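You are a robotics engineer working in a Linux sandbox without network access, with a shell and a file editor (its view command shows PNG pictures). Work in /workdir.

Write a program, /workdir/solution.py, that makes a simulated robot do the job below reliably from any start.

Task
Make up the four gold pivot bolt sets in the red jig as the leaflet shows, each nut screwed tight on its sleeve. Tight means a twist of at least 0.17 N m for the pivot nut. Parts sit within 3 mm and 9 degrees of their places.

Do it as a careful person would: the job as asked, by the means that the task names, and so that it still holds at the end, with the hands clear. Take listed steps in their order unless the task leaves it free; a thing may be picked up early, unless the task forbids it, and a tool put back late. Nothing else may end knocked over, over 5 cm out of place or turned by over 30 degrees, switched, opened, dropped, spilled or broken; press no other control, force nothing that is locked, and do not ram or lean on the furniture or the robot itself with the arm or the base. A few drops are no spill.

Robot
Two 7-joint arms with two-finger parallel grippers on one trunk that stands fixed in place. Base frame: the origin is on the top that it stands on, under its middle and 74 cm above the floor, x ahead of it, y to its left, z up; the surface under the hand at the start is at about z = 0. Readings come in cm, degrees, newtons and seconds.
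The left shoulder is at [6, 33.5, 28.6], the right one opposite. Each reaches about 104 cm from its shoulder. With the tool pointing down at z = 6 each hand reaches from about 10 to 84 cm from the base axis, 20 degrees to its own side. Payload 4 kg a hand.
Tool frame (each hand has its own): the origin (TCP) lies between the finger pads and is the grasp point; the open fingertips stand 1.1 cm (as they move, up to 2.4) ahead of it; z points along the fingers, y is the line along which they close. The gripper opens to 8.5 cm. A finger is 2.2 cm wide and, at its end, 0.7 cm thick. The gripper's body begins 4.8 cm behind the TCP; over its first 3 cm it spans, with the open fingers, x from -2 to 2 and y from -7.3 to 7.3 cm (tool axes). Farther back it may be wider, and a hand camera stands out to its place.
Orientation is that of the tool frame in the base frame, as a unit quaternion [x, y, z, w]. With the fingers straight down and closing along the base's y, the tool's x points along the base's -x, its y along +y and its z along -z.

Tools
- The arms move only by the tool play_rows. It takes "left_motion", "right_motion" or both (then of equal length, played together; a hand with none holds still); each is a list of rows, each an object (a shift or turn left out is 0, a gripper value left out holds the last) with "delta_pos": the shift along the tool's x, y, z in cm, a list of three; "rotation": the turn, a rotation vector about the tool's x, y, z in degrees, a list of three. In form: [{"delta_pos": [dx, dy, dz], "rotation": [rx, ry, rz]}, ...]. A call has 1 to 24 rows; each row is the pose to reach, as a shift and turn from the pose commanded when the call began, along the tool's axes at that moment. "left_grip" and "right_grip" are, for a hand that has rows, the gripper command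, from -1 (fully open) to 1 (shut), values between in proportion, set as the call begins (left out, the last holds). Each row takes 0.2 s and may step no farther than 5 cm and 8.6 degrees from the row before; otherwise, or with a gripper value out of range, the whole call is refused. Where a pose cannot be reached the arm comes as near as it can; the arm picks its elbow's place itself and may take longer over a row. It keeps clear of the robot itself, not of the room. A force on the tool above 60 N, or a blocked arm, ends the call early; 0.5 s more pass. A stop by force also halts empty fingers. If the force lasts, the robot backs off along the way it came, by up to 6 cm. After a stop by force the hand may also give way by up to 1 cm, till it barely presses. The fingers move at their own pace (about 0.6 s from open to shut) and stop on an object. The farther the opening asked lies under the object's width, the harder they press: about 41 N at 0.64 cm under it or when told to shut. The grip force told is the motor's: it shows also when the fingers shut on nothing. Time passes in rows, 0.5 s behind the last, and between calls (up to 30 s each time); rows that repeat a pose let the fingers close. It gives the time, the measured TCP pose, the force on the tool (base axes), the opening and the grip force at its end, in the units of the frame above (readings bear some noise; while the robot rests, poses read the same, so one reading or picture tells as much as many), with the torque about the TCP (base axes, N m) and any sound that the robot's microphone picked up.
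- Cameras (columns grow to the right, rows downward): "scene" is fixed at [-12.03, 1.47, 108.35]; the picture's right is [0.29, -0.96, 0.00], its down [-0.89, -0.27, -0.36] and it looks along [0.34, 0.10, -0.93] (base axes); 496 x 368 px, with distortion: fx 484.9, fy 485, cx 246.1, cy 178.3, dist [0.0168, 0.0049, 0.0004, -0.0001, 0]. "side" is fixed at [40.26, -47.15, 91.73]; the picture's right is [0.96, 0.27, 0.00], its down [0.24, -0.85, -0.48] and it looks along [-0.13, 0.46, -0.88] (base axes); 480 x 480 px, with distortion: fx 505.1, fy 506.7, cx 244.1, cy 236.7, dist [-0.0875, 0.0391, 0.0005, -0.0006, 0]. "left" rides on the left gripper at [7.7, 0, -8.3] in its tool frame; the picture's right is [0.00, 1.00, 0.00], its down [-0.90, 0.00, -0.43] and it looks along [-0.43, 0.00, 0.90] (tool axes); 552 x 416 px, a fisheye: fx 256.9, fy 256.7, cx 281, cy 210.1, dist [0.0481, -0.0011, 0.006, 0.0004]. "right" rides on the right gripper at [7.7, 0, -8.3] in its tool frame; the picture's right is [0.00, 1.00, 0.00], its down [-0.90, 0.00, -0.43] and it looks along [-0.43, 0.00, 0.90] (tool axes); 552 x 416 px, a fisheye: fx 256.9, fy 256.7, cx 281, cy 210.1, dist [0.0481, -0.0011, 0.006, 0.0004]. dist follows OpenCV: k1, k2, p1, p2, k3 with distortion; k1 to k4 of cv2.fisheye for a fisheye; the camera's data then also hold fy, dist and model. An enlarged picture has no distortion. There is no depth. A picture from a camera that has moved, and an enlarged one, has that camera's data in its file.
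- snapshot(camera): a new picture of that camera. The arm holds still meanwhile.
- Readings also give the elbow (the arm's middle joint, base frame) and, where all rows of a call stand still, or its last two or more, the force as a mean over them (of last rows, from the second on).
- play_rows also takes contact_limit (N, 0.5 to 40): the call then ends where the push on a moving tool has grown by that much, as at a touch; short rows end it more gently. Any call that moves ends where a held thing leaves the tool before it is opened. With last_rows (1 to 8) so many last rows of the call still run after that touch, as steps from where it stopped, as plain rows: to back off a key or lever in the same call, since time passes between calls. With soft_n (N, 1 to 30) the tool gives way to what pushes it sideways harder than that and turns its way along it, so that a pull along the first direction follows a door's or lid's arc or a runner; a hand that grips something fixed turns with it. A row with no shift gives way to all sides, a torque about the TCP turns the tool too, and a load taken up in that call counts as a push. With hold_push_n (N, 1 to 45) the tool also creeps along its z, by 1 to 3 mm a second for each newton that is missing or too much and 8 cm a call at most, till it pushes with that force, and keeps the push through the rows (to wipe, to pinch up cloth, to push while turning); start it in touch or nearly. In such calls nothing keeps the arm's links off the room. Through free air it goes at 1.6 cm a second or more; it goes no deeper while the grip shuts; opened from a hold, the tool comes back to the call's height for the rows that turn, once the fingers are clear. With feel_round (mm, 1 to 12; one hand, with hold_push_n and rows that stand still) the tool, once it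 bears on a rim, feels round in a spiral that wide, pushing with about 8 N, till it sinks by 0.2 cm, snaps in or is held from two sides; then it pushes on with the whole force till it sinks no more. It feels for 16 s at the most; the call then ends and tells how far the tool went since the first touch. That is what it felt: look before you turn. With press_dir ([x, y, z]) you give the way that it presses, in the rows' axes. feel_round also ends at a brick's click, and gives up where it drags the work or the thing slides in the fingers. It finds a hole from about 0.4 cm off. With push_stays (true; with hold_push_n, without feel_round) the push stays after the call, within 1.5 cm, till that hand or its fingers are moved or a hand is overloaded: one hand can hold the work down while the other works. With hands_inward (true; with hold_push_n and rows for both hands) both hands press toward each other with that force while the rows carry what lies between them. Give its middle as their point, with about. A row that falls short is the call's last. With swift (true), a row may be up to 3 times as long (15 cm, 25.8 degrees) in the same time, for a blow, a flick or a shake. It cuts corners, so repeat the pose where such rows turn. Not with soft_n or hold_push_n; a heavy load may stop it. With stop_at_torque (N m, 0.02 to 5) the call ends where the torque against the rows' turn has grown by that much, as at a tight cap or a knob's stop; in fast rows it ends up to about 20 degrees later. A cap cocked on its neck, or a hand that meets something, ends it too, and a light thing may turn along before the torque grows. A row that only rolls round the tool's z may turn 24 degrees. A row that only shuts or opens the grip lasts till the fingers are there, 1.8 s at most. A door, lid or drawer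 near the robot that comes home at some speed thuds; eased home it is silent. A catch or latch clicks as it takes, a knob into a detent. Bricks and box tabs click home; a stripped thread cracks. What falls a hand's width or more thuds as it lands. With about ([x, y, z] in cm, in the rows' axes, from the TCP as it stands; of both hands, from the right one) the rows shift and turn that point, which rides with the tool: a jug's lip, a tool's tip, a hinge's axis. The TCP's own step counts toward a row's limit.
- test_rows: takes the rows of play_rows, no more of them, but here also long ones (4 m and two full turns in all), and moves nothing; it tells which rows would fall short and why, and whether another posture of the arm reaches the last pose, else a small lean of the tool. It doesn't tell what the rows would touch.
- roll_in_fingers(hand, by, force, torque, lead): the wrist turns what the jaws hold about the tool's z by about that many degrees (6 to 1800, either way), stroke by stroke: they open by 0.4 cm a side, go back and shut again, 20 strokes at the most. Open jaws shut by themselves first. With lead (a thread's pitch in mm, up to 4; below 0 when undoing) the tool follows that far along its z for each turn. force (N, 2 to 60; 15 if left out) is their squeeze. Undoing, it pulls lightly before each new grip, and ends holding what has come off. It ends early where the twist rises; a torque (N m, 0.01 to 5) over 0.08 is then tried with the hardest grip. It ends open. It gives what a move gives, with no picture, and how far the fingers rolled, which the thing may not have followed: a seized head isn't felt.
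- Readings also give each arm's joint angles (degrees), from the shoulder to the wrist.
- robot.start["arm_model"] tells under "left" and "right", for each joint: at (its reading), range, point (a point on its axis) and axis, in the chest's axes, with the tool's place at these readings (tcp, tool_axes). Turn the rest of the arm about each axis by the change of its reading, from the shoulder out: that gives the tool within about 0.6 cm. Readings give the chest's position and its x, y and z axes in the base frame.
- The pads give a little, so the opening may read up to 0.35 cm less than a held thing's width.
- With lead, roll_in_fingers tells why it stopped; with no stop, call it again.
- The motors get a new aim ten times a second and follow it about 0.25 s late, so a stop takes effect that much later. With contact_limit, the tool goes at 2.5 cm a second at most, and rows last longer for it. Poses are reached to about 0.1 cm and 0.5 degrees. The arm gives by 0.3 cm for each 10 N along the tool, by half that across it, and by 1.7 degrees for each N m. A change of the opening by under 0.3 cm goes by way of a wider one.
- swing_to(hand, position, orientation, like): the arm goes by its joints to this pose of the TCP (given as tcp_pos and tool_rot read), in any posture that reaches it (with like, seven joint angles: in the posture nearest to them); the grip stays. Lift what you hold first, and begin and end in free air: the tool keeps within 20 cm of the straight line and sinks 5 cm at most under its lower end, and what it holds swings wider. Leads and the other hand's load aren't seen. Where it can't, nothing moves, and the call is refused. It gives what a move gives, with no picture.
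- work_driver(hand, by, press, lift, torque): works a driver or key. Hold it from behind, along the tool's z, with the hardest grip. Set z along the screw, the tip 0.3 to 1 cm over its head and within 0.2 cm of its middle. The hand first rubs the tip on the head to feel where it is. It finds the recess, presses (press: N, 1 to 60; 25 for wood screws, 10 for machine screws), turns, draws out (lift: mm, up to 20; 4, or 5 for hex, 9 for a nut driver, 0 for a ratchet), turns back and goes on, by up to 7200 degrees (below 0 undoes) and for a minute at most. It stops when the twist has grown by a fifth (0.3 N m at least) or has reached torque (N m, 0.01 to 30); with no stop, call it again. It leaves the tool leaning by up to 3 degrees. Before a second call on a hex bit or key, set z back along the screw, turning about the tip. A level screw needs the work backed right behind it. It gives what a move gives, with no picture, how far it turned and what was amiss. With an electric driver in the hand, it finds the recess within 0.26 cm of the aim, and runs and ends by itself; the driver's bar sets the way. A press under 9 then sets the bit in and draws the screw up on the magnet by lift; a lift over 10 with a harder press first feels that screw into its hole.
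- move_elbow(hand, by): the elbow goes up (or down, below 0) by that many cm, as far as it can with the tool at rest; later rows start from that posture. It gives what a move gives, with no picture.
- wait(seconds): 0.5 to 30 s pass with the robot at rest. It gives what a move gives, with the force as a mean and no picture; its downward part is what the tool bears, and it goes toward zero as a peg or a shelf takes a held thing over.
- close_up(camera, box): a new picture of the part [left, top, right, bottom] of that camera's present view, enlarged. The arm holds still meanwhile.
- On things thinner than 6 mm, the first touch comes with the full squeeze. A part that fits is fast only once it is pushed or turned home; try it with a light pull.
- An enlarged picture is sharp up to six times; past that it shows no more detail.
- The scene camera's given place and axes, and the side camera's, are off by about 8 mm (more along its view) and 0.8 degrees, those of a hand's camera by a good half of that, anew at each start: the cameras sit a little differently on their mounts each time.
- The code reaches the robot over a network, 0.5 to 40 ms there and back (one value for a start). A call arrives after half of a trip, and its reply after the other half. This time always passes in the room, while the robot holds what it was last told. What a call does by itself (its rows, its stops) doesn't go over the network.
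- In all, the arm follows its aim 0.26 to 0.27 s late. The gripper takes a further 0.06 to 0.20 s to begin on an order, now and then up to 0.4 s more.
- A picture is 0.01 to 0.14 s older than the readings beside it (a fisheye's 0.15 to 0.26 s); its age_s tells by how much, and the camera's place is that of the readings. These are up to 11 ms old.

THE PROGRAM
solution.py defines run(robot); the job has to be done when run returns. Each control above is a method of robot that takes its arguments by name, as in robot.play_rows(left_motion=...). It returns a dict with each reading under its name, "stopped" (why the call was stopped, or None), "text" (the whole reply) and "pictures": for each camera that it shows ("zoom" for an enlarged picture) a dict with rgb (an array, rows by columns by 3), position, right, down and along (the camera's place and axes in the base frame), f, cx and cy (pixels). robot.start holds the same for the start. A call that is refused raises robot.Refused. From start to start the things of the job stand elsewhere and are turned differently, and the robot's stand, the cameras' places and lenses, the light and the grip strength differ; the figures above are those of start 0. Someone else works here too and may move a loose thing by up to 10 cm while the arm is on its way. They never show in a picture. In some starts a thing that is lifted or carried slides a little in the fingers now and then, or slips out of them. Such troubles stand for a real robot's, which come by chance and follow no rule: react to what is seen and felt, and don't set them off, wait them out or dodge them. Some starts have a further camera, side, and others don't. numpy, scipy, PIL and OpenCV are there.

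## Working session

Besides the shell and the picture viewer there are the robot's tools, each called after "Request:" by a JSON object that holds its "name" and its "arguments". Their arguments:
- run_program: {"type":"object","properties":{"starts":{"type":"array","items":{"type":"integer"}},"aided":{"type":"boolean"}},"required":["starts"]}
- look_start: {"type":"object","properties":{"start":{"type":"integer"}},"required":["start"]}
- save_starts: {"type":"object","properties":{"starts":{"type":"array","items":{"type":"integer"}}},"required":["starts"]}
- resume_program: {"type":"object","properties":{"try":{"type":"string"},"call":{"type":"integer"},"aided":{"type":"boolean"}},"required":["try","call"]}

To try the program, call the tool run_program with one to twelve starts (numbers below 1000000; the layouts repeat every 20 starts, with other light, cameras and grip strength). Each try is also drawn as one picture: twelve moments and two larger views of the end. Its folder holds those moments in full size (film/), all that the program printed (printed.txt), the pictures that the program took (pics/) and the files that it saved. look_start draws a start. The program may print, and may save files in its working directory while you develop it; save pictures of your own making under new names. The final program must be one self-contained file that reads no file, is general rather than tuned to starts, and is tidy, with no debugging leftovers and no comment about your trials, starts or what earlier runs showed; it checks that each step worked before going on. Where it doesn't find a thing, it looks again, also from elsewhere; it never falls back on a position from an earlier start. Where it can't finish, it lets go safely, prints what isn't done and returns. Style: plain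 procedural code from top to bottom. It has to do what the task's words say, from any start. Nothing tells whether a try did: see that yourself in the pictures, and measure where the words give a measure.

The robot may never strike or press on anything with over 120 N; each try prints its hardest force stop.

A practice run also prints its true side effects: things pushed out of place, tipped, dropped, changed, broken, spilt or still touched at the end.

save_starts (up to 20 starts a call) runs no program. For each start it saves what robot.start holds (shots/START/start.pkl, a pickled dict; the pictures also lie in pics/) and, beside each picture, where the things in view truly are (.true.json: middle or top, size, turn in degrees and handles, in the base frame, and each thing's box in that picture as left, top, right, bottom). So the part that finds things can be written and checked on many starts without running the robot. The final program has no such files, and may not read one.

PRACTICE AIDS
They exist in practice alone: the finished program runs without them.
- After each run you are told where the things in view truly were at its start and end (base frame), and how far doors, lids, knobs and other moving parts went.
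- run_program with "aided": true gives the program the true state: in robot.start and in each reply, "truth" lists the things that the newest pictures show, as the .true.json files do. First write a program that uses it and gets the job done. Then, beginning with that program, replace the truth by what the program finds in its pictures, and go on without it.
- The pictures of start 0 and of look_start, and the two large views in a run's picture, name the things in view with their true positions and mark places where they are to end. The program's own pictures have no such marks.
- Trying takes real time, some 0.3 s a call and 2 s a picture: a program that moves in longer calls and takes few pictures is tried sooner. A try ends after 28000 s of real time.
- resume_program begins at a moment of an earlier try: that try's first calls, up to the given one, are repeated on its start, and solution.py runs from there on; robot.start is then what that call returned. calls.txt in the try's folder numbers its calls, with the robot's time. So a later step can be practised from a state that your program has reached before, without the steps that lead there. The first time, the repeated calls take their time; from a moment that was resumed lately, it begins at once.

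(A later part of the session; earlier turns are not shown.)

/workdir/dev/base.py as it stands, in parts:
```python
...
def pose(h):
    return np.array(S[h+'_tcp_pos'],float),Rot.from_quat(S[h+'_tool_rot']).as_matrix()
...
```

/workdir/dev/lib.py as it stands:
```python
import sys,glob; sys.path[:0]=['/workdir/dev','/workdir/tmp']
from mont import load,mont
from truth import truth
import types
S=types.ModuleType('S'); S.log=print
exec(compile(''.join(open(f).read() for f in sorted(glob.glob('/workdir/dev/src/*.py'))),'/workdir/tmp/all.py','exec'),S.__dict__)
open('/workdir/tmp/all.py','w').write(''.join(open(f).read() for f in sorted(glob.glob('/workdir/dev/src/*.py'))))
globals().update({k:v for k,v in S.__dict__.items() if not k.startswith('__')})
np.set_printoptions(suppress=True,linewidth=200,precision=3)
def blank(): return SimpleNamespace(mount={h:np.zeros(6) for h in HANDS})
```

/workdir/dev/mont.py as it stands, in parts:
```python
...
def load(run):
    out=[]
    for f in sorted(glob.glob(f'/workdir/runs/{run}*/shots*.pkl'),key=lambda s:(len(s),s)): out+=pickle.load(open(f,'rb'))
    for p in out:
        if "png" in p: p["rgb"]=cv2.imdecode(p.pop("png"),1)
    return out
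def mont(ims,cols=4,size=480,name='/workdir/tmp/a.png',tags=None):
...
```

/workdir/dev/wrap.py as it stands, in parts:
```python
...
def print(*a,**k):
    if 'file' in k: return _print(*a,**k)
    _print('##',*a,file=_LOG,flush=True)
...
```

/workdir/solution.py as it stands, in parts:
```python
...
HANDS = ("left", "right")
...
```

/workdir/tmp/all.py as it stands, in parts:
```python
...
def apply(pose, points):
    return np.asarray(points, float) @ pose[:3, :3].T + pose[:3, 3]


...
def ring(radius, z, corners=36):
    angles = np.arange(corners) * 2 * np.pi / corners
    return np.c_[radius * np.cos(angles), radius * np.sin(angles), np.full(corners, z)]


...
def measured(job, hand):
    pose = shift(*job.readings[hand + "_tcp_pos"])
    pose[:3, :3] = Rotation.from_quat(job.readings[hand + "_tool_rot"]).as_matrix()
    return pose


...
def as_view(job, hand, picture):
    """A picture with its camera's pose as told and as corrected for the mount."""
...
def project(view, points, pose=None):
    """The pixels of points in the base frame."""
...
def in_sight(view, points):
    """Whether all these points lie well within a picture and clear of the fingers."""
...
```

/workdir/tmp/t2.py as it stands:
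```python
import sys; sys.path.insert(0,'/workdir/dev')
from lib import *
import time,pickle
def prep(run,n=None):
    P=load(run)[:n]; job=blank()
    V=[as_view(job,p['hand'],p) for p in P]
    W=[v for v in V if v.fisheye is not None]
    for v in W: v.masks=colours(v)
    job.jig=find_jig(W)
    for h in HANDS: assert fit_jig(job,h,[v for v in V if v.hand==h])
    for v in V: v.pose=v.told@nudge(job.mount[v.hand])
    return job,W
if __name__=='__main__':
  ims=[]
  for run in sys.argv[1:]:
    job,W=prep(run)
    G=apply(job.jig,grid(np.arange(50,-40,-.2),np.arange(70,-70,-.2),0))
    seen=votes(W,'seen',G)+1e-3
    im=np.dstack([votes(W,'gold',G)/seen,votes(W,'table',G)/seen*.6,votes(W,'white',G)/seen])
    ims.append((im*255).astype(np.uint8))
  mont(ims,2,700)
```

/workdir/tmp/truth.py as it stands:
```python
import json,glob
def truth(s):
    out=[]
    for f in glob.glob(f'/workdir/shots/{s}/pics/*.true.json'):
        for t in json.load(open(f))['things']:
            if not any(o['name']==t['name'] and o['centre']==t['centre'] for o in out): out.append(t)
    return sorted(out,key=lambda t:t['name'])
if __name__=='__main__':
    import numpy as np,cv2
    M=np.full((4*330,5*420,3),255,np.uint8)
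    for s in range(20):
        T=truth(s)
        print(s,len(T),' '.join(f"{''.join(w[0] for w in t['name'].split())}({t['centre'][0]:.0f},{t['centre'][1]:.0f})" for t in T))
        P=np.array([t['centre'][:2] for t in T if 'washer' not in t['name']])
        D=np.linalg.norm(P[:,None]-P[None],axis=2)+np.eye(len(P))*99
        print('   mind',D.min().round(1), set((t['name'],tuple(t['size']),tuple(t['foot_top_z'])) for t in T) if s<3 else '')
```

```bash
cd /workdir && cat dev/mont.py dev/lg dev/base.py dev/e3.py dev/e4.py; ls runs/003_start0 runs/005_start0 runs/008_start5; python3 tmp/truth.py | grep -v mind
```

```text
import sys,pickle,glob,numpy as np,cv2
def load(run):
    out=[]
    for f in sorted(glob.glob(f'/workdir/runs/{run}*/shots*.pkl'),key=lambda s:(len(s),s)): out+=pickle.load(open(f,'rb'))
    for p in out:
        if "png" in p: p["rgb"]=cv2.imdecode(p.pop("png"),1)
    return out
def mont(ims,cols=4,size=480,name='/workdir/tmp/a.png',tags=None):
    rows=(len(ims)+cols-1)//cols
    hh=max(int(im.shape[0]*size/max(im.shape[:2]))+1 for im in ims)
    M=np.zeros((rows*hh,cols*size,3),np.uint8)
    for i,im in enumerate(ims):
        if im.ndim==2: im=np.dstack([im]*3)
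        k=size/max(im.shape[:2]); im=cv2.resize(im,(int(im.shape[1]*k),int(im.shape[0]*k)),interpolation=cv2.INTER_AREA if k<1 else cv2.INTER_CUBIC)
        im=np.ascontiguousarray(im)
        if tags: cv2.putText(im,str(tags[i]),(3,14),0,.5,(0,255,0),1)
        M[i//cols*hh:i//cols*hh+im.shape[0],i%cols*size:i%cols*size+im.shape[1]]=im
    cv2.imwrite(name,M[...,::-1])
if __name__=='__main__':
    P=load(sys.argv[1]); idx=list(eval(sys.argv[2]))
    mont([P[i]['rgb'] for i in idx],int(sys.argv[3]),int(sys.argv[4]),tags=[f"{i} {P[i]['tag']}" for i in idx])
#!/bin/bash
sed -E -e 's/"(right|left) joints allow[^"]*"//' -e 's/stopped None//' -e 's/; the commanded pose now lies on the row.s line, as far along as the tool got//g' -e 's/, /,/g' /workdir/runs/$1*/log.txt | tr '\n' '~' | sed 's/~  t/ t/g' | tr '~' '\n'
import pickle, time
import numpy as np, cv2
from scipy.spatial.transform import Rotation as Rot
LOG=open('log.txt','w')
def log(*a):
    print(*a,file=LOG,flush=True)
S={}
def note(r):
    for k,v in r.items():
        if k!='pictures': S[k]=v
    return r
def pose(h):
    return np.array(S[h+'_tcp_pos'],float),Rot.from_quat(S[h+'_tool_rot']).as_matrix()
def down(yaw,pitch=0):
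    return (Rot.from_euler('z',yaw,degrees=True)*Rot.from_quat([0,1,0,0])*Rot.from_euler('y',pitch,degrees=True)).as_matrix()
def rows_to(h,p,R,step=4.5,turn=8.0):
    p0,R0=pose(h)
    d=R0.T@(np.array(p,float)-p0); w=Rot.from_matrix(R0.T@R).as_rotvec(degrees=True)
    n=max(1,int(np.ceil(max(np.linalg.norm(d)/step,np.linalg.norm(w)/turn))))
    return [{'delta_pos':list(map(float,d*i/n)),'rotation':list(map(float,w*i/n))} for i in range(1,n+1)]
def brief(h,r):
    extra=[l for l in r['text'].split('\n') if not l.startswith(('left_','right_','chest','time'))]
    log('  t',r.get('time'),h,r.get(h+'_tcp_pos'),r.get(h+'_tool_rot'),'F',r.get(h+'_wrist_force'),'T',r.get(h+'_wrist_torque'),'w',r.get(h+'_gripper_width'),'g',r.get(h+'_grip_force'),'stopped',r['stopped'],extra)
def go(robot,h,p,R=None,grip=None,step=4.5,hold=0,**kw):
    if R is None: R=pose(h)[1]
    while True:
        rows=rows_to(h,p,R,step)
        a={h+'_motion':(rows+[rows[-1]]*hold)[:24]}
        if grip is not None: a[h+'_grip']=grip
        r=note(robot.play_rows(**a,**kw))
        log('go',np.round(p,2),kw); brief(h,r)
        if len(rows)<=24 or r['stopped']: return r
def gripw(w): return float(np.clip(1-2*w/8.5,-1,1))
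def grip(robot,h,w):
    r=note(robot.play_rows(**{h+'_motion':[{}],h+'_grip':gripw(w)})); log('grip',w); brief(h,r); return r
SH=[]
def keep(h,r,key,tag):
    pic=dict(r['pictures'][key]); pic['tag']=tag; pic['hand']=h
    if h in('left','right'): pic['tcp']=pose(h); pic['width']=S[h+'_gripper_width']
    pic['truth']=r.get('truth')
    SH.append(pic); return pic
def snap(robot,h,tag=''):
    return keep(h,robot.snapshot(camera=h),h,tag)
def zoom(robot,h,box,tag=''):
    return keep(h,robot.close_up(camera=h,box=[float(b) for b in box]),'zoom',tag)
def dump():
    for i in range(0,len(SH),35): pickle.dump(SH[i:i+35],open(f'shots{i//35}.pkl','wb'))
def fish(pic,X):
    C=np.array([pic['right'],pic['down'],pic['along']]).T
    q=(np.array(X,float)-pic['position'])@C
    r=np.hypot(q[...,0],q[...,1]); th=np.arctan2(r,q[...,2]); k=pic['dist']
    td=th*(1+k[0]*th**2+k[1]*th**4+k[2]*th**6+k[3]*th**8)
    return q[...,:2]*(td/np.maximum(r,1e-9))[...,None]*[pic['f'],pic['fy']]+[pic['cx'],pic['cy']]
def aim(robot,h,X,half,tag):
    p=dict(f=256.9,fy=256.7,cx=281,cy=210.1,dist=[0.0481, -0.0011, 0.006, 0.0004]); t,R=pose(h)
    p['position']=t+R@[7.7,0,-8.35]; p['right']=R@[0,1,0]; p['down']=R@[-.9025,0,-.4308]; p['along']=R@[-.4308,0,.9025]
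    u,v=fish(p,X); u=np.clip(u,half,552-half); v=np.clip(v,half,416-half)
    return zoom(robot,h,[u-half,v-half,u+half,v+half],tag)
def fine(robot,h,p,R,n=3):
    for k in range(n):
        go(robot,h,p,R,hold=2)
def pick(robot,h,xy,yaw,z,w,tag):
    R=down(yaw); p,_=pose(h)
    go(robot,h,[p[0],p[1],max(p[2],16)])
    go(robot,h,[*xy,16],R,grip=gripw(w+1.6))
    fine(robot,h,[*xy,z],R,2)
    grip(robot,h,0)
    go(robot,h,[*xy,z+11.5],R)
    t,R=pose(h); aim(robot,h,t+R@[0,0,2.5],70,tag)
def run(robot):
    note(robot.start); h='right'
    P=np.array([29.02,11.03-3.3])
    pick(robot,h,(34.3,15.2),-22,5.5,1.6,'bolt')
    R=down(0)
    go(robot,h,[*P,17],R); fine(robot,h,[*P,5.5+2.1],R)
    aim(robot,h,[*P,3],60,'bolt above')
    go(robot,h,[*P,5.5+.5],R,step=.2,contact_limit=5)
    aim(robot,h,[*P,3],60,'bolt in')
    grip(robot,h,3.2)
    pick(robot,h,(30.3,-14.0),-60,2.75+1.8,3.0,'washer')
    go(robot,h,[*P,16],R); fine(robot,h,[*P,7.3+1.95+.4],R)
    aim(robot,h,[*P,7.3],50,'washer above')
    go(robot,h,[*P,4.4],R,step=.3,contact_limit=4)
    aim(robot,h,[*P,3],60,'washer in')
    grip(robot,h,4)
    aim(robot,h,[*P,3],60,'washer in')
    pick(robot,h,(47.2,-27.8),0,4.0,2.6,'sleeve')
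    go(robot,h,[*P,16],R); fine(robot,h,[*P,7.3+4+.4],R)
    aim(robot,h,[*P,8],60,'sleeve above')
    go(robot,h,[*P,4+1.9],R,step=.3,contact_limit=4)
    grip(robot,h,4)
    aim(robot,h,[*P,4],70,'sleeve in')
    pick(robot,h,(39.2,-17.4),21,2.6,2.4,'nut')
    go(robot,h,[*P,14],R); fine(robot,h,[*P,7.3+2.6+.4],R)
    aim(robot,h,[*P,8],50,'nut above')
    go(robot,h,[*P,7.3+2.6-.6],R,step=.1,contact_limit=4)
    aim(robot,h,[*P,8],50,'nut on')
    for k in range(3):
        r=note(robot.roll_in_fingers(hand=h,by=[360,1800,1800][k],lead=2,torque=.25)); log('roll'); brief(h,r); log(S['right_joint angles'])
        aim(robot,h,[*P,7],50,'rolled')
    t,R=pose(h); go(robot,h,t+[0,0,5])
    aim(robot,h,[*P,5],50,'end')
    dump()
def play(robot,h,rows,tag,g=None,**kw):
    a={h+'_motion':rows}
    if g is not None: a[h+'_grip']=gripw(g)
    r=note(robot.play_rows(**a,**kw)); log(tag,kw); brief(h,r); return r
def roll(robot,h,deg,dz,step,tag,g=None,hold=0,**kw):
    n=int(np.ceil(abs(deg)/step))
    rows=[{'delta_pos':[0,0,dz*i/n],'rotation':[0,0,deg*i/n]} for i in range(1,n+1)]
    return play(robot,h,rows+rows[-1:]*hold,tag,g,**kw)
def run(robot):
    note(robot.start); h='right'
    r=note(robot.roll_in_fingers(hand=h,by=720,lead=2,torque=.3)); log('roll'); brief(h,r); log(S['right_joint angles'])
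    aim(robot,h,[29,7.7,7],50,'rolled')
    roll(robot,h,-120,0,23,'back')
    grip(robot,h,0)
    for k in range(14):
        r=roll(robot,h,4,0,2,'turn',hold=3)
        if abs(r['right_wrist_torque'][2])>.9: break
    for k in range(12):
        r=roll(robot,h,-4,0,2,'undo',hold=3)
    roll(robot,h,-40,0,10,'undo',hold=3)
    r=roll(robot,h,100,.05,5,'redo',hold=3,stop_at_torque=.25)
    r=note(robot.wait(seconds=.5)); log('wait'); brief(h,r)
    dump()
runs/003_start0:
calls.txt
film
film.png
log.txt
pics
printed.txt
shots0.pkl
solution.py

runs/005_start0:
calls.txt
film
film.png
log.txt
pics
printed.txt
shots0.pkl
solution.py

runs/008_start5:
calls.txt
film
film.png
log.txt
pics
printed.txt
shots0.pkl
solution.py
0 16 bs(33,31) bs(41,14) lpb(26,35) lpb(25,41) pn(15,-10) pn(39,-17) pn(18,0) pn(8,-24) pw(30,-14) pw(29,-19) pw(29,-25) pw(28,-30) spb(34,15) spb(15,28) ws(7,-12) ws(47,-28)
1 16 bs(20,48) bs(46,28) lpb(21,9) lpb(9,16) pn(12,9) pn(52,-43) pn(41,2) pn(22,-19) pw(36,-25) pw(36,-30) pw(36,-35) pw(35,-41) spb(28,22) spb(21,-0) ws(35,-16) ws(11,-16)
2 16 bs(18,31) bs(36,33) lpb(15,-2) lpb(29,20) pn(36,-5) pn(16,-30) pn(44,-23) pn(54,-45) pw(36,-28) pw(33,-32) pw(30,-37) pw(28,-42) spb(43,42) spb(13,9) ws(37,-12) ws(42,-13)
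3 16 bs(24,8) bs(29,46) lpb(49,30) lpb(43,5) pn(15,-38) pn(53,-32) pn(59,-33) pn(11,-15) pw(42,-14) pw(41,-19) pw(41,-24) pw(40,-30) spb(40,19) spb(32,32) ws(22,-22) ws(26,-14)
4 16 bs(28,2) bs(28,20) lpb(35,36) lpb(24,37) pn(54,-35) pn(23,-0) pn(14,-21) pn(17,-9) pw(43,-23) pw(43,-28) pw(43,-33) pw(43,-39) spb(44,-15) spb(17,-1) ws(24,-12) ws(22,-40)
5 16 bs(33,15) bs(21,25) lpb(11,6) lpb(33,9) pn(23,-18) pn(33,4) pn(15,-25) pn(52,-31) pw(32,-10) pw(32,-15) pw(31,-21) pw(30,-26) spb(35,-3) spb(34,40) ws(30,-39) ws(35,-43)
6 16 bs(46,10) bs(22,12) lpb(44,4) lpb(37,37) pn(39,8) pn(42,-48) pn(33,-46) pn(17,-39) pw(38,-22) pw(39,-28) pw(41,-33) pw(43,-38) spb(15,4) spb(47,26) ws(24,-19) ws(25,-7)
7 16 bs(24,33) bs(30,15) lpb(46,-5) lpb(29,25) pn(41,-21) pn(42,-15) pn(45,-47) pn(22,-17) pw(35,-28) pw(34,-34) pw(33,-39) pw(32,-44) spb(12,18) spb(48,2) ws(24,-1) ws(16,-41)
8 16 bs(36,40) bs(31,42) lpb(36,8) lpb(17,24) pn(42,14) pn(18,-4) pn(21,-21) pn(53,-30) pw(38,-22) pw(37,-27) pw(36,-33) pw(36,-38) spb(34,24) spb(36,29) ws(18,-10) ws(35,-11)
9 16 bs(32,23) bs(31,36) lpb(13,13) lpb(23,16) pn(57,-37) pn(24,-18) pn(22,-30) pn(33,-24) pw(40,-22) pw(40,-27) pw(40,-32) pw(40,-38) spb(20,36) spb(34,-4) ws(40,-3) ws(47,-34)
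10 16 bs(30,27) bs(25,11) lpb(42,-14) lpb(44,-6) pn(44,10) pn(32,-18) pn(22,-22) pn(23,-16) pw(39,-24) pw(38,-30) pw(38,-35) pw(37,-40) spb(47,25) spb(41,2) ws(48,-16) ws(22,-7)
11 16 bs(15,27) bs(24,42) lpb(36,33) lpb(30,26) pn(56,-28) pn(20,-16) pn(49,-20) pn(28,-23) pw(40,-19) pw(40,-24) pw(40,-30) pw(41,-35) spb(35,20) spb(35,26) ws(39,0) ws(16,2)
12 16 bs(23,28) bs(44,4) lpb(39,28) lpb(25,49) pn(20,13) pn(22,-35) pn(35,-29) pn(27,-20) pw(43,-20) pw(45,-25) pw(46,-30) pw(48,-35) spb(43,10) spb(12,23) ws(43,-7) ws(21,7)
13 16 bs(25,13) bs(44,28) lpb(25,4) lpb(33,22) pn(41,-11) pn(21,-28) pn(24,-6) pn(42,-16) pw(40,-24) pw(40,-29) pw(41,-35) pw(42,-40) spb(46,7) spb(28,32) ws(30,-39) ws(16,-2)
14 16 bs(27,46) bs(18,9) lpb(48,44) lpb(44,2) pn(23,-1) pn(35,-37) pn(27,-19) pn(44,-12) pw(43,-19) pw(43,-25) pw(42,-30) pw(42,-35) spb(17,3) spb(61,30) ws(26,-13) ws(56,-40)
15 16 bs(49,37) bs(37,23) lpb(15,27) lpb(18,17) pn(46,2) pn(24,-16) pn(43,-8) pn(17,-36) pw(36,-25) pw(37,-31) pw(39,-36) pw(40,-41) spb(25,15) spb(27,30) ws(8,-22) ws(22,-34)
16 16 bs(27,30) bs(22,31) lpb(22,21) lpb(17,39) pn(41,11) pn(38,2) pn(21,-15) pn(51,-39) pw(30,-16) pw(31,-21) pw(32,-27) pw(34,-32) spb(40,24) spb(21,56) ws(14,-35) ws(19,-24)
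17 16 bs(32,25) bs(39,36) lpb(17,-3) lpb(36,3) pn(26,-34) pn(41,-30) pn(42,-2) pn(12,-17) pw(34,-26) pw(34,-31) pw(34,-37) pw(34,-42) spb(54,24) spb(19,9) ws(20,-15) ws(17,-32)
18 16 bs(45,-3) bs(30,2) lpb(23,30) lpb(46,-17) pn(23,-7) pn(49,-38) pn(34,-33) pn(30,-38) pw(41,-38) pw(42,-44) pw(42,-49) pw(42,-54) spb(53,13) spb(39,22) ws(21,-62) ws(16,-18)
19 16 bs(34,25) bs(50,43) lpb(32,30) lpb(16,36) pn(62,-20) pn(16,6) pn(10,4) pn(40,-7) pw(28,-15) pw(31,-20) pw(33,-24) pw(35,-29) spb(10,19) spb(39,19) ws(41,10) ws(35,2)
```

View /workdir/tmp/scenes0.png

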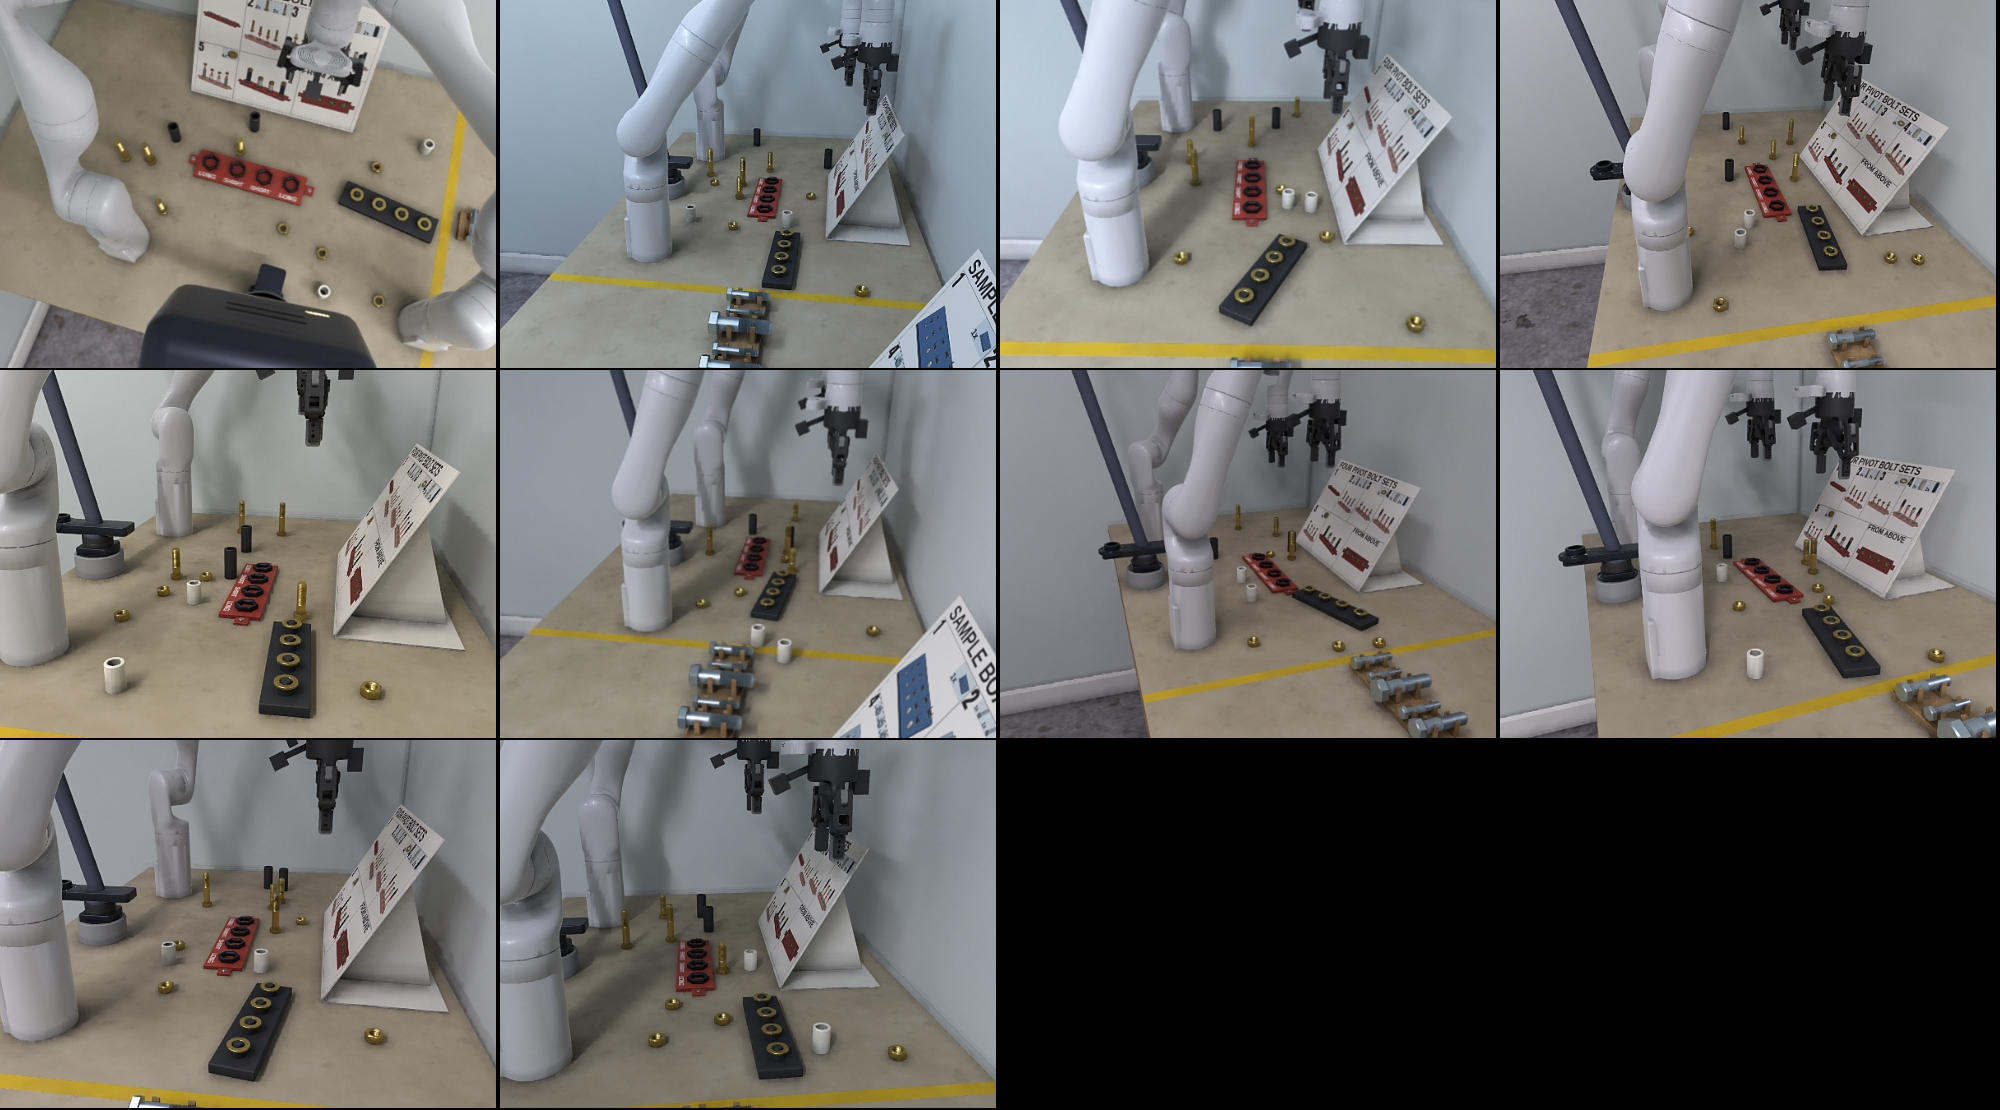

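```bash
cd /workdir && python3 -c "
import sys; sys.path.insert(0,'dev')
from mont import *
P=load('005'); print(len(P),[p['rgb'].shape for p in P])
mont([p['rgb'] for p in P],6,320,tags=[str(i)+p['tag'] for i,p in enumerate(P)])
P=load('003'); print(len(P),[(p['tag'],p['tcp'][0]) for p in P])
mont([p['rgb'] for p in P][:24],6,320,name='/workdir/tmp/b.png',tags=[str(i)+p['tag'] for i,p in enumerate(P)])
"
```

```text
17 [(552, 552, 3), (552, 552, 3), (552, 552, 3), (552, 552, 3), (552, 552, 3), (552, 552, 3), (552, 552, 3), (552, 552, 3), (552, 552, 3), (552, 552, 3), (552, 552, 3), (552, 552, 3), (552, 552, 3), (552, 552, 3), (552, 552, 3), (552, 552, 3), (552, 552, 3)]
24 [('jig', array([34.8 ,  9.04, 21.75])), ('jig', array([34.8 ,  9.04, 21.75])), ('jig', array([34.62,  9.06, 13.7 ])), ('jig', array([34.62,  9.06, 13.7 ])), ('jig', array([31.98,  2.98, 15.61])), ('jig', array([31.98,  2.98, 15.61])), ('jig', array([25.58,  1.44, 15.73])), ('jig', array([25.58,  1.44, 15.73])), ('jig', array([20.39,  5.14, 17.71])), ('jig', array([20.39,  5.14, 17.71])), ('jig', array([40.11,  9.07, 13.63])), ('jig', array([40.11,  9.07, 13.63])), ('jig', array([29.6 ,  8.87, 19.98])), ('jig', array([29.6 ,  8.87, 19.98])), ('jig', array([32.83, 14.01, 15.66])), ('jig', array([32.83, 14.01, 15.66])), ('sb', array([41.98, 15.29, 13.83])), ('sb', array([34.46, 15.03, 12.1 ])), ('nut', array([25.82,  0.32, 13.78])), ('nut', array([18.27,  0.22, 11.93])), ('washer', array([ 37.95, -14.1 ,  13.49])), ('washer', array([ 30.29, -13.88,  12.15])), ('ws', array([ 55.04, -27.94,  13.59])), ('ws', array([ 47.06, -27.62,  12.02]))]
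```

View /workdir/tmp/a.png

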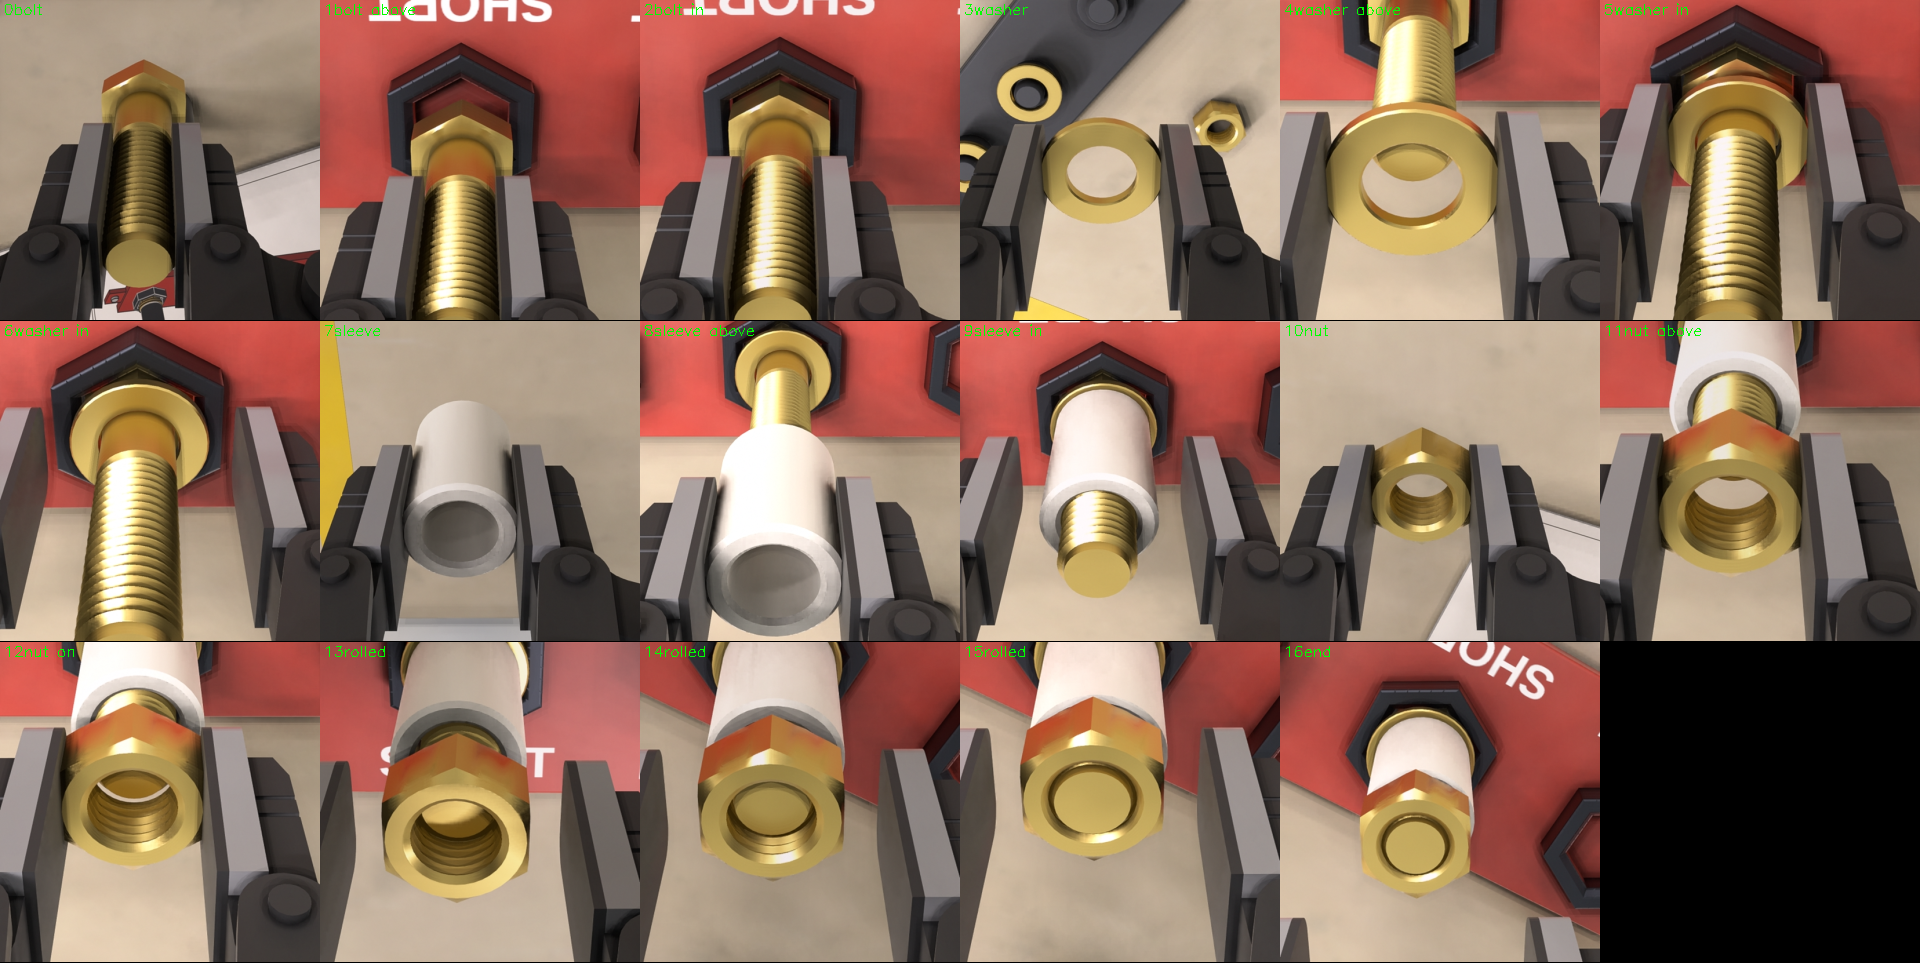

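View /workdir/tmp/b.png

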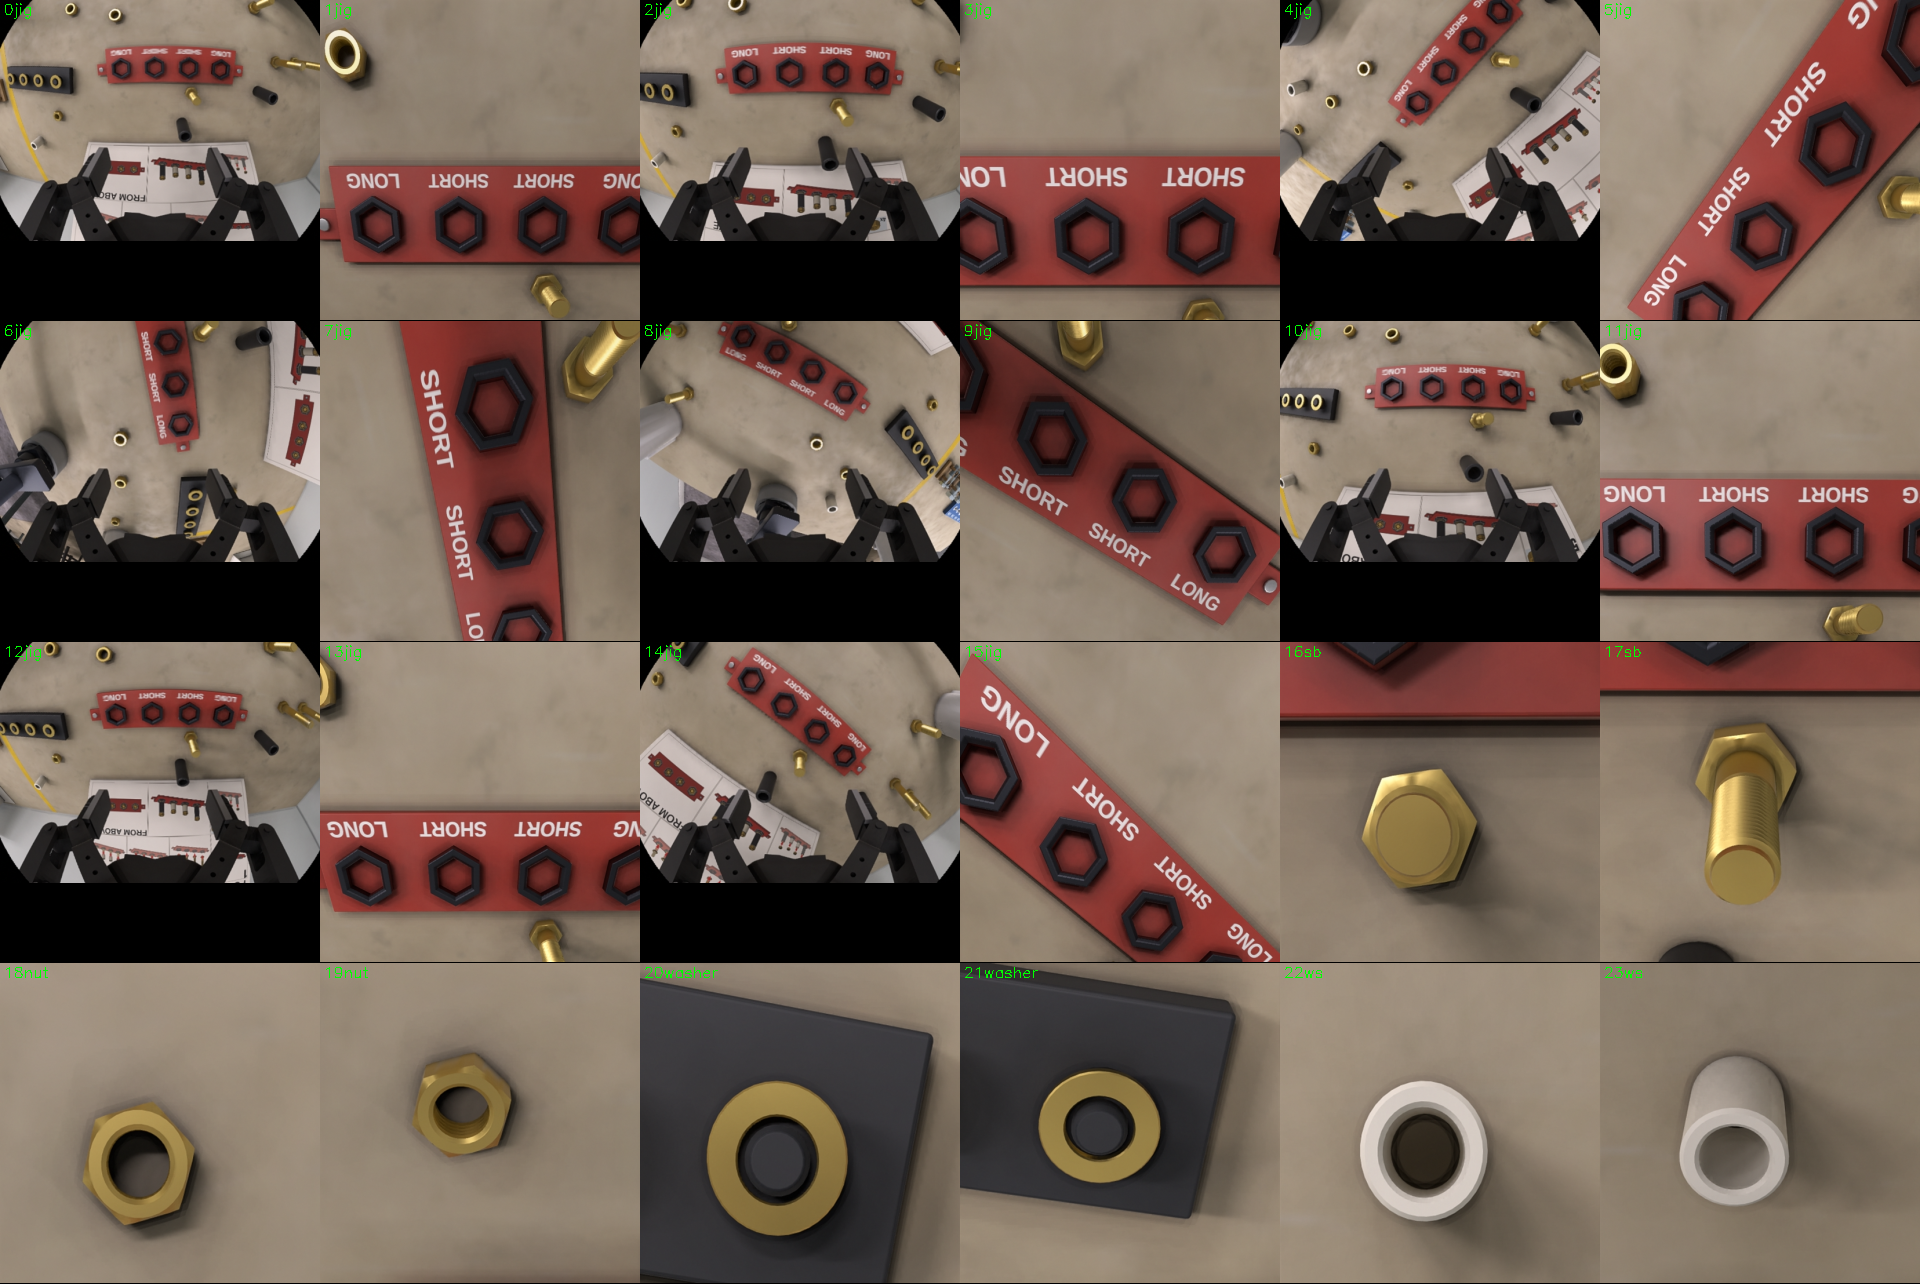

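```bash
cd /workdir && cat > tmp/t4.py <<'EOF'
from t2 import *
import pickle
st=pickle.load(open('/workdir/shots/4/start.pkl','rb'))
print({h:[j['range'] for j in st['arm_model'][h]['joints']] for h in HANDS} if 'joints' in st['arm_model']['left'] else st['arm_model']['left'])
for s in range(20):
    q=pickle.load(open(f'/workdir/shots/{s}/start.pkl','rb'))
    print(s,[(np.round(q[h+'_tcp_pos']).astype(int).tolist(),np.round(q[h+'_joint angles']).astype(int).tolist()) for h in HANDS])
def balls(width):
    half,tip=width/2,np.interp(width,[3,6,8.5],[2.35,1.95,1.1])
    knuckle=np.interp(width,[0,8.5],[2.2,5.4])
    finger=[(-.55,half+.4,tip-.55,.6),(.55,half+.4,tip-.55,.6),(0,half+.6,tip-1.8,1.2),(0,half+.8,tip-3.3,1.4),(0,half+1.2,tip-4.8,1.8),(0,knuckle,tip-6.5,2.1),(0,(knuckle+4.4)/2,-7,2.3),(0,4.2,-9.3,2.5)]
    body=[(0,0,-7.5,2.6),(0,0,-11,4.2),(7.7,0,-9,2.8),(5,0,-12.5,2),(-5.5,0,-12.5,2.5),(5,2.5,-19,2.8),(5,-2.5,-19,2.8)]+[(0,0,z,4.9) for z in(-15,-19,-23,-27)]+[(0,0,-31,6)]
    return np.vstack([finger,np.array(finger)*[1,-1,1,1],body])
ims=[]
for s in (4,8,9,7):
    st=pickle.load(open(f'/workdir/shots/{s}/start.pkl','rb')); job=blank(); job.readings=st
    v=as_view(job,'left',st['pictures']['scene']); K=3
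    im=cv2.resize(v.rgb.astype(np.uint8),None,fx=K,fy=K,interpolation=cv2.INTER_CUBIC)
    for h in ('right',):
        B=balls(8.5); P=apply(measured(job,h),B[:,:3])
        for p,r in zip(P,B[:,3]): cv2.circle(im,tuple((project(v,p)*K+1).astype(int).tolist()),int(r*K*v.focal[0]/((p-v.pose[:3,3])@v.pose[:3,2])),(0,255,0),1)
    for z in (0,5,10,15):
        for x in (-10,-5,0,5,10): cv2.circle(im,tuple((project(v,[x,0,z])*K+1).astype(int).tolist()),2,(255,0,0),-1)
    u=(project(v,apply(measured(job,'right'),[0,0,-8]))*K).astype(int)
    ims.append(im[0:400,max(0,u[0]-200):u[0]+200])
    u=(project(v,[0,0,8])*K).astype(int); ims.append(im[u[1]-200:u[1]+200,max(0,u[0]-200):u[0]+200])
job,W=prep('008_start5')
for v in W:
    if in_sight(v,np.array([[6,0,8.],[3,0,0]])) and len(ims)<12:
        K=4; im=cv2.resize(v.rgb.astype(np.uint8),None,fx=K,fy=K,interpolation=cv2.INTER_CUBIC)
        for y in (-3,0,3):
          for x in (-5,0,5,10): cv2.circle(im,tuple((project(v,[x,y,10])*K+1.5).astype(int).tolist()),2,(255,0,0),-1)
        for p in ring(5,0): cv2.circle(im,tuple((project(v,p)*K+1.5).astype(int).tolist()),1,(0,255,0),-1)
        u=np.maximum((project(v,[0,0,8])*K).astype(int),250); ims.append(im[u[1]-250:u[1]+250,u[0]-250:u[0]+250])
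mont(ims,4,400)
EOF
cd tmp && python3 t4.py
```

```text
{'at': [-38.44, 28.09, -86.07, 92.01, 28.13, 86.3, 130.92], 'range': [[-175.0, 175.0], [-126.0, 126.0], [-175.0, 175.0], [2.0, 145.0], [-175.0, 175.0], [-117.0, 117.0], [-175.0, 175.0]], 'point': [[6.0, 33.0, -12.83], [5.67, 33.42, 0.0], [13.03, 40.08, 18.56], [20.38, 45.85, 37.42], [33.6, 29.76, 36.41], [40.52, 21.77, 35.74], [40.53, 21.75, 18.99]], 'axis': [[0.0, 0.0, -1.0], [-0.6217, 0.7833, 0.0], [0.3688, 0.2927, 0.8822], [0.6468, 0.6008, -0.4697], [0.6542, -0.7537, -0.0632], [0.7552, 0.6555, 0.0008], [0.0015, -0.0005, -1.0]], 'slides': [False, False, False, False, False, False, False], 'tcp': [40.55, 21.74, 4.79], 'tool_axes': [[-1.0, -0.0007, -0.0015], [-0.0007, 1.0, -0.0005], [0.0015, -0.0005, -1.0]]}
0 [([44, 54, 34], [-1, 18, 39, 82, -11, 84, -140]), ([38, 2, 32], [50, 22, 4, 76, -2, 82, 134])]
1 [([51, 37, 27], [22, 24, 39, 88, -15, 74, -161]), ([54, -9, 30], [12, 35, -29, 65, 16, 84, 142])]
2 [([41, 20, 33], [-28, 20, -67, 90, 19, 82, 140]), ([44, -13, 25], [5, 24, -33, 92, 14, 68, 139])]
3 [([47, 35, 33], [45, 24, 71, 88, -22, 84, -154]), ([44, -14, 30], [0, 21, -38, 87, 13, 77, 141])]
4 [([41, 22, 33], [-38, 28, -86, 92, 28, 86, 131]), ([44, -12, 30], [4, 22, -35, 85, 12, 77, 140])]
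5 [([43, 16, 31], [-2, 18, -35, 89, 10, 77, 145]), ([44, -14, 29], [1, 20, -35, 89, 12, 74, 142])]
6 [([49, 32, 24], [47, 36, 76, 96, -36, 78, -145]), ([44, -12, 33], [3, 21, -38, 81, 13, 82, 140])]
7 [([42, 19, 27], [-6, 16, -35, 98, 10, 69, 149]), ([43, -17, 27], [-11, 21, -47, 96, 16, 71, 141])]
8 [([45, 39, 30], [41, 22, 70, 95, -21, 78, -148]), ([46, -6, 26], [21, 27, -21, 82, 10, 73, 138])]
9 [([43, 17, 31], [-2, 16, -34, 89, 9, 77, 147]), ([50, -21, 28], [-18, 31, -53, 84, 25, 78, 143])]
10 [([49, 23, 25], [-11, 25, -35, 91, 15, 69, 154]), ([48, -26, 33], [-33, 32, -73, 81, 30, 89, 142])]
11 [([48, 40, 35], [32, 23, 63, 82, -20, 88, -150]), ([45, -8, 32], [19, 23, -20, 78, 8, 81, 141])]
12 [([42, 45, 28], [28, 18, 62, 99, -16, 73, -142]), ([37, 6, 29], [52, 26, 2, 74, -1, 79, 130])]
13 [([40, 22, 28], [-38, 27, -79, 101, 27, 75, 133]), ([44, -15, 27], [-1, 21, -37, 93, 14, 70, 141])]
14 [([45, 31, 33], [-49, 31, -83, 89, 30, 87, 145]), ([37, -5, 32], [34, 16, -11, 85, 3, 79, 135])]
15 [([52, 43, 25], [25, 34, 63, 87, -31, 78, -139]), ([38, -1, 32], [46, 20, 1, 80, 0, 80, 135])]
16 [([39, 42, 32], [50, 13, 79, 100, -13, 77, -148]), ([38, 0, 25], [46, 24, 0, 88, 0, 68, 133])]
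17 [([37, 8, 33], [27, 13, -16, 88, 4, 79, 137]), ([48, -26, 27], [-26, 27, -54, 91, 22, 74, 149])]
18 [([51, 18, 24], [-6, 32, -41, 84, 22, 72, 143]), ([47, -27, 33], [-38, 34, -80, 84, 33, 89, 140])]
19 [([48, 40, 25], [27, 25, 54, 94, -21, 71, -150]), ([38, -1, 27], [43, 21, -3, 87, 1, 72, 134])]
fit_jig left [-0.706  0.81  -0.074 -0.056  0.796  0.028 -0.473 -0.352  0.292] 0.7819620253164556
fit_jig right [-0.027  0.059  0.159 -0.127  0.066 -0.786 -0.332 -0.299  0.161] 0.8160885167464115
```

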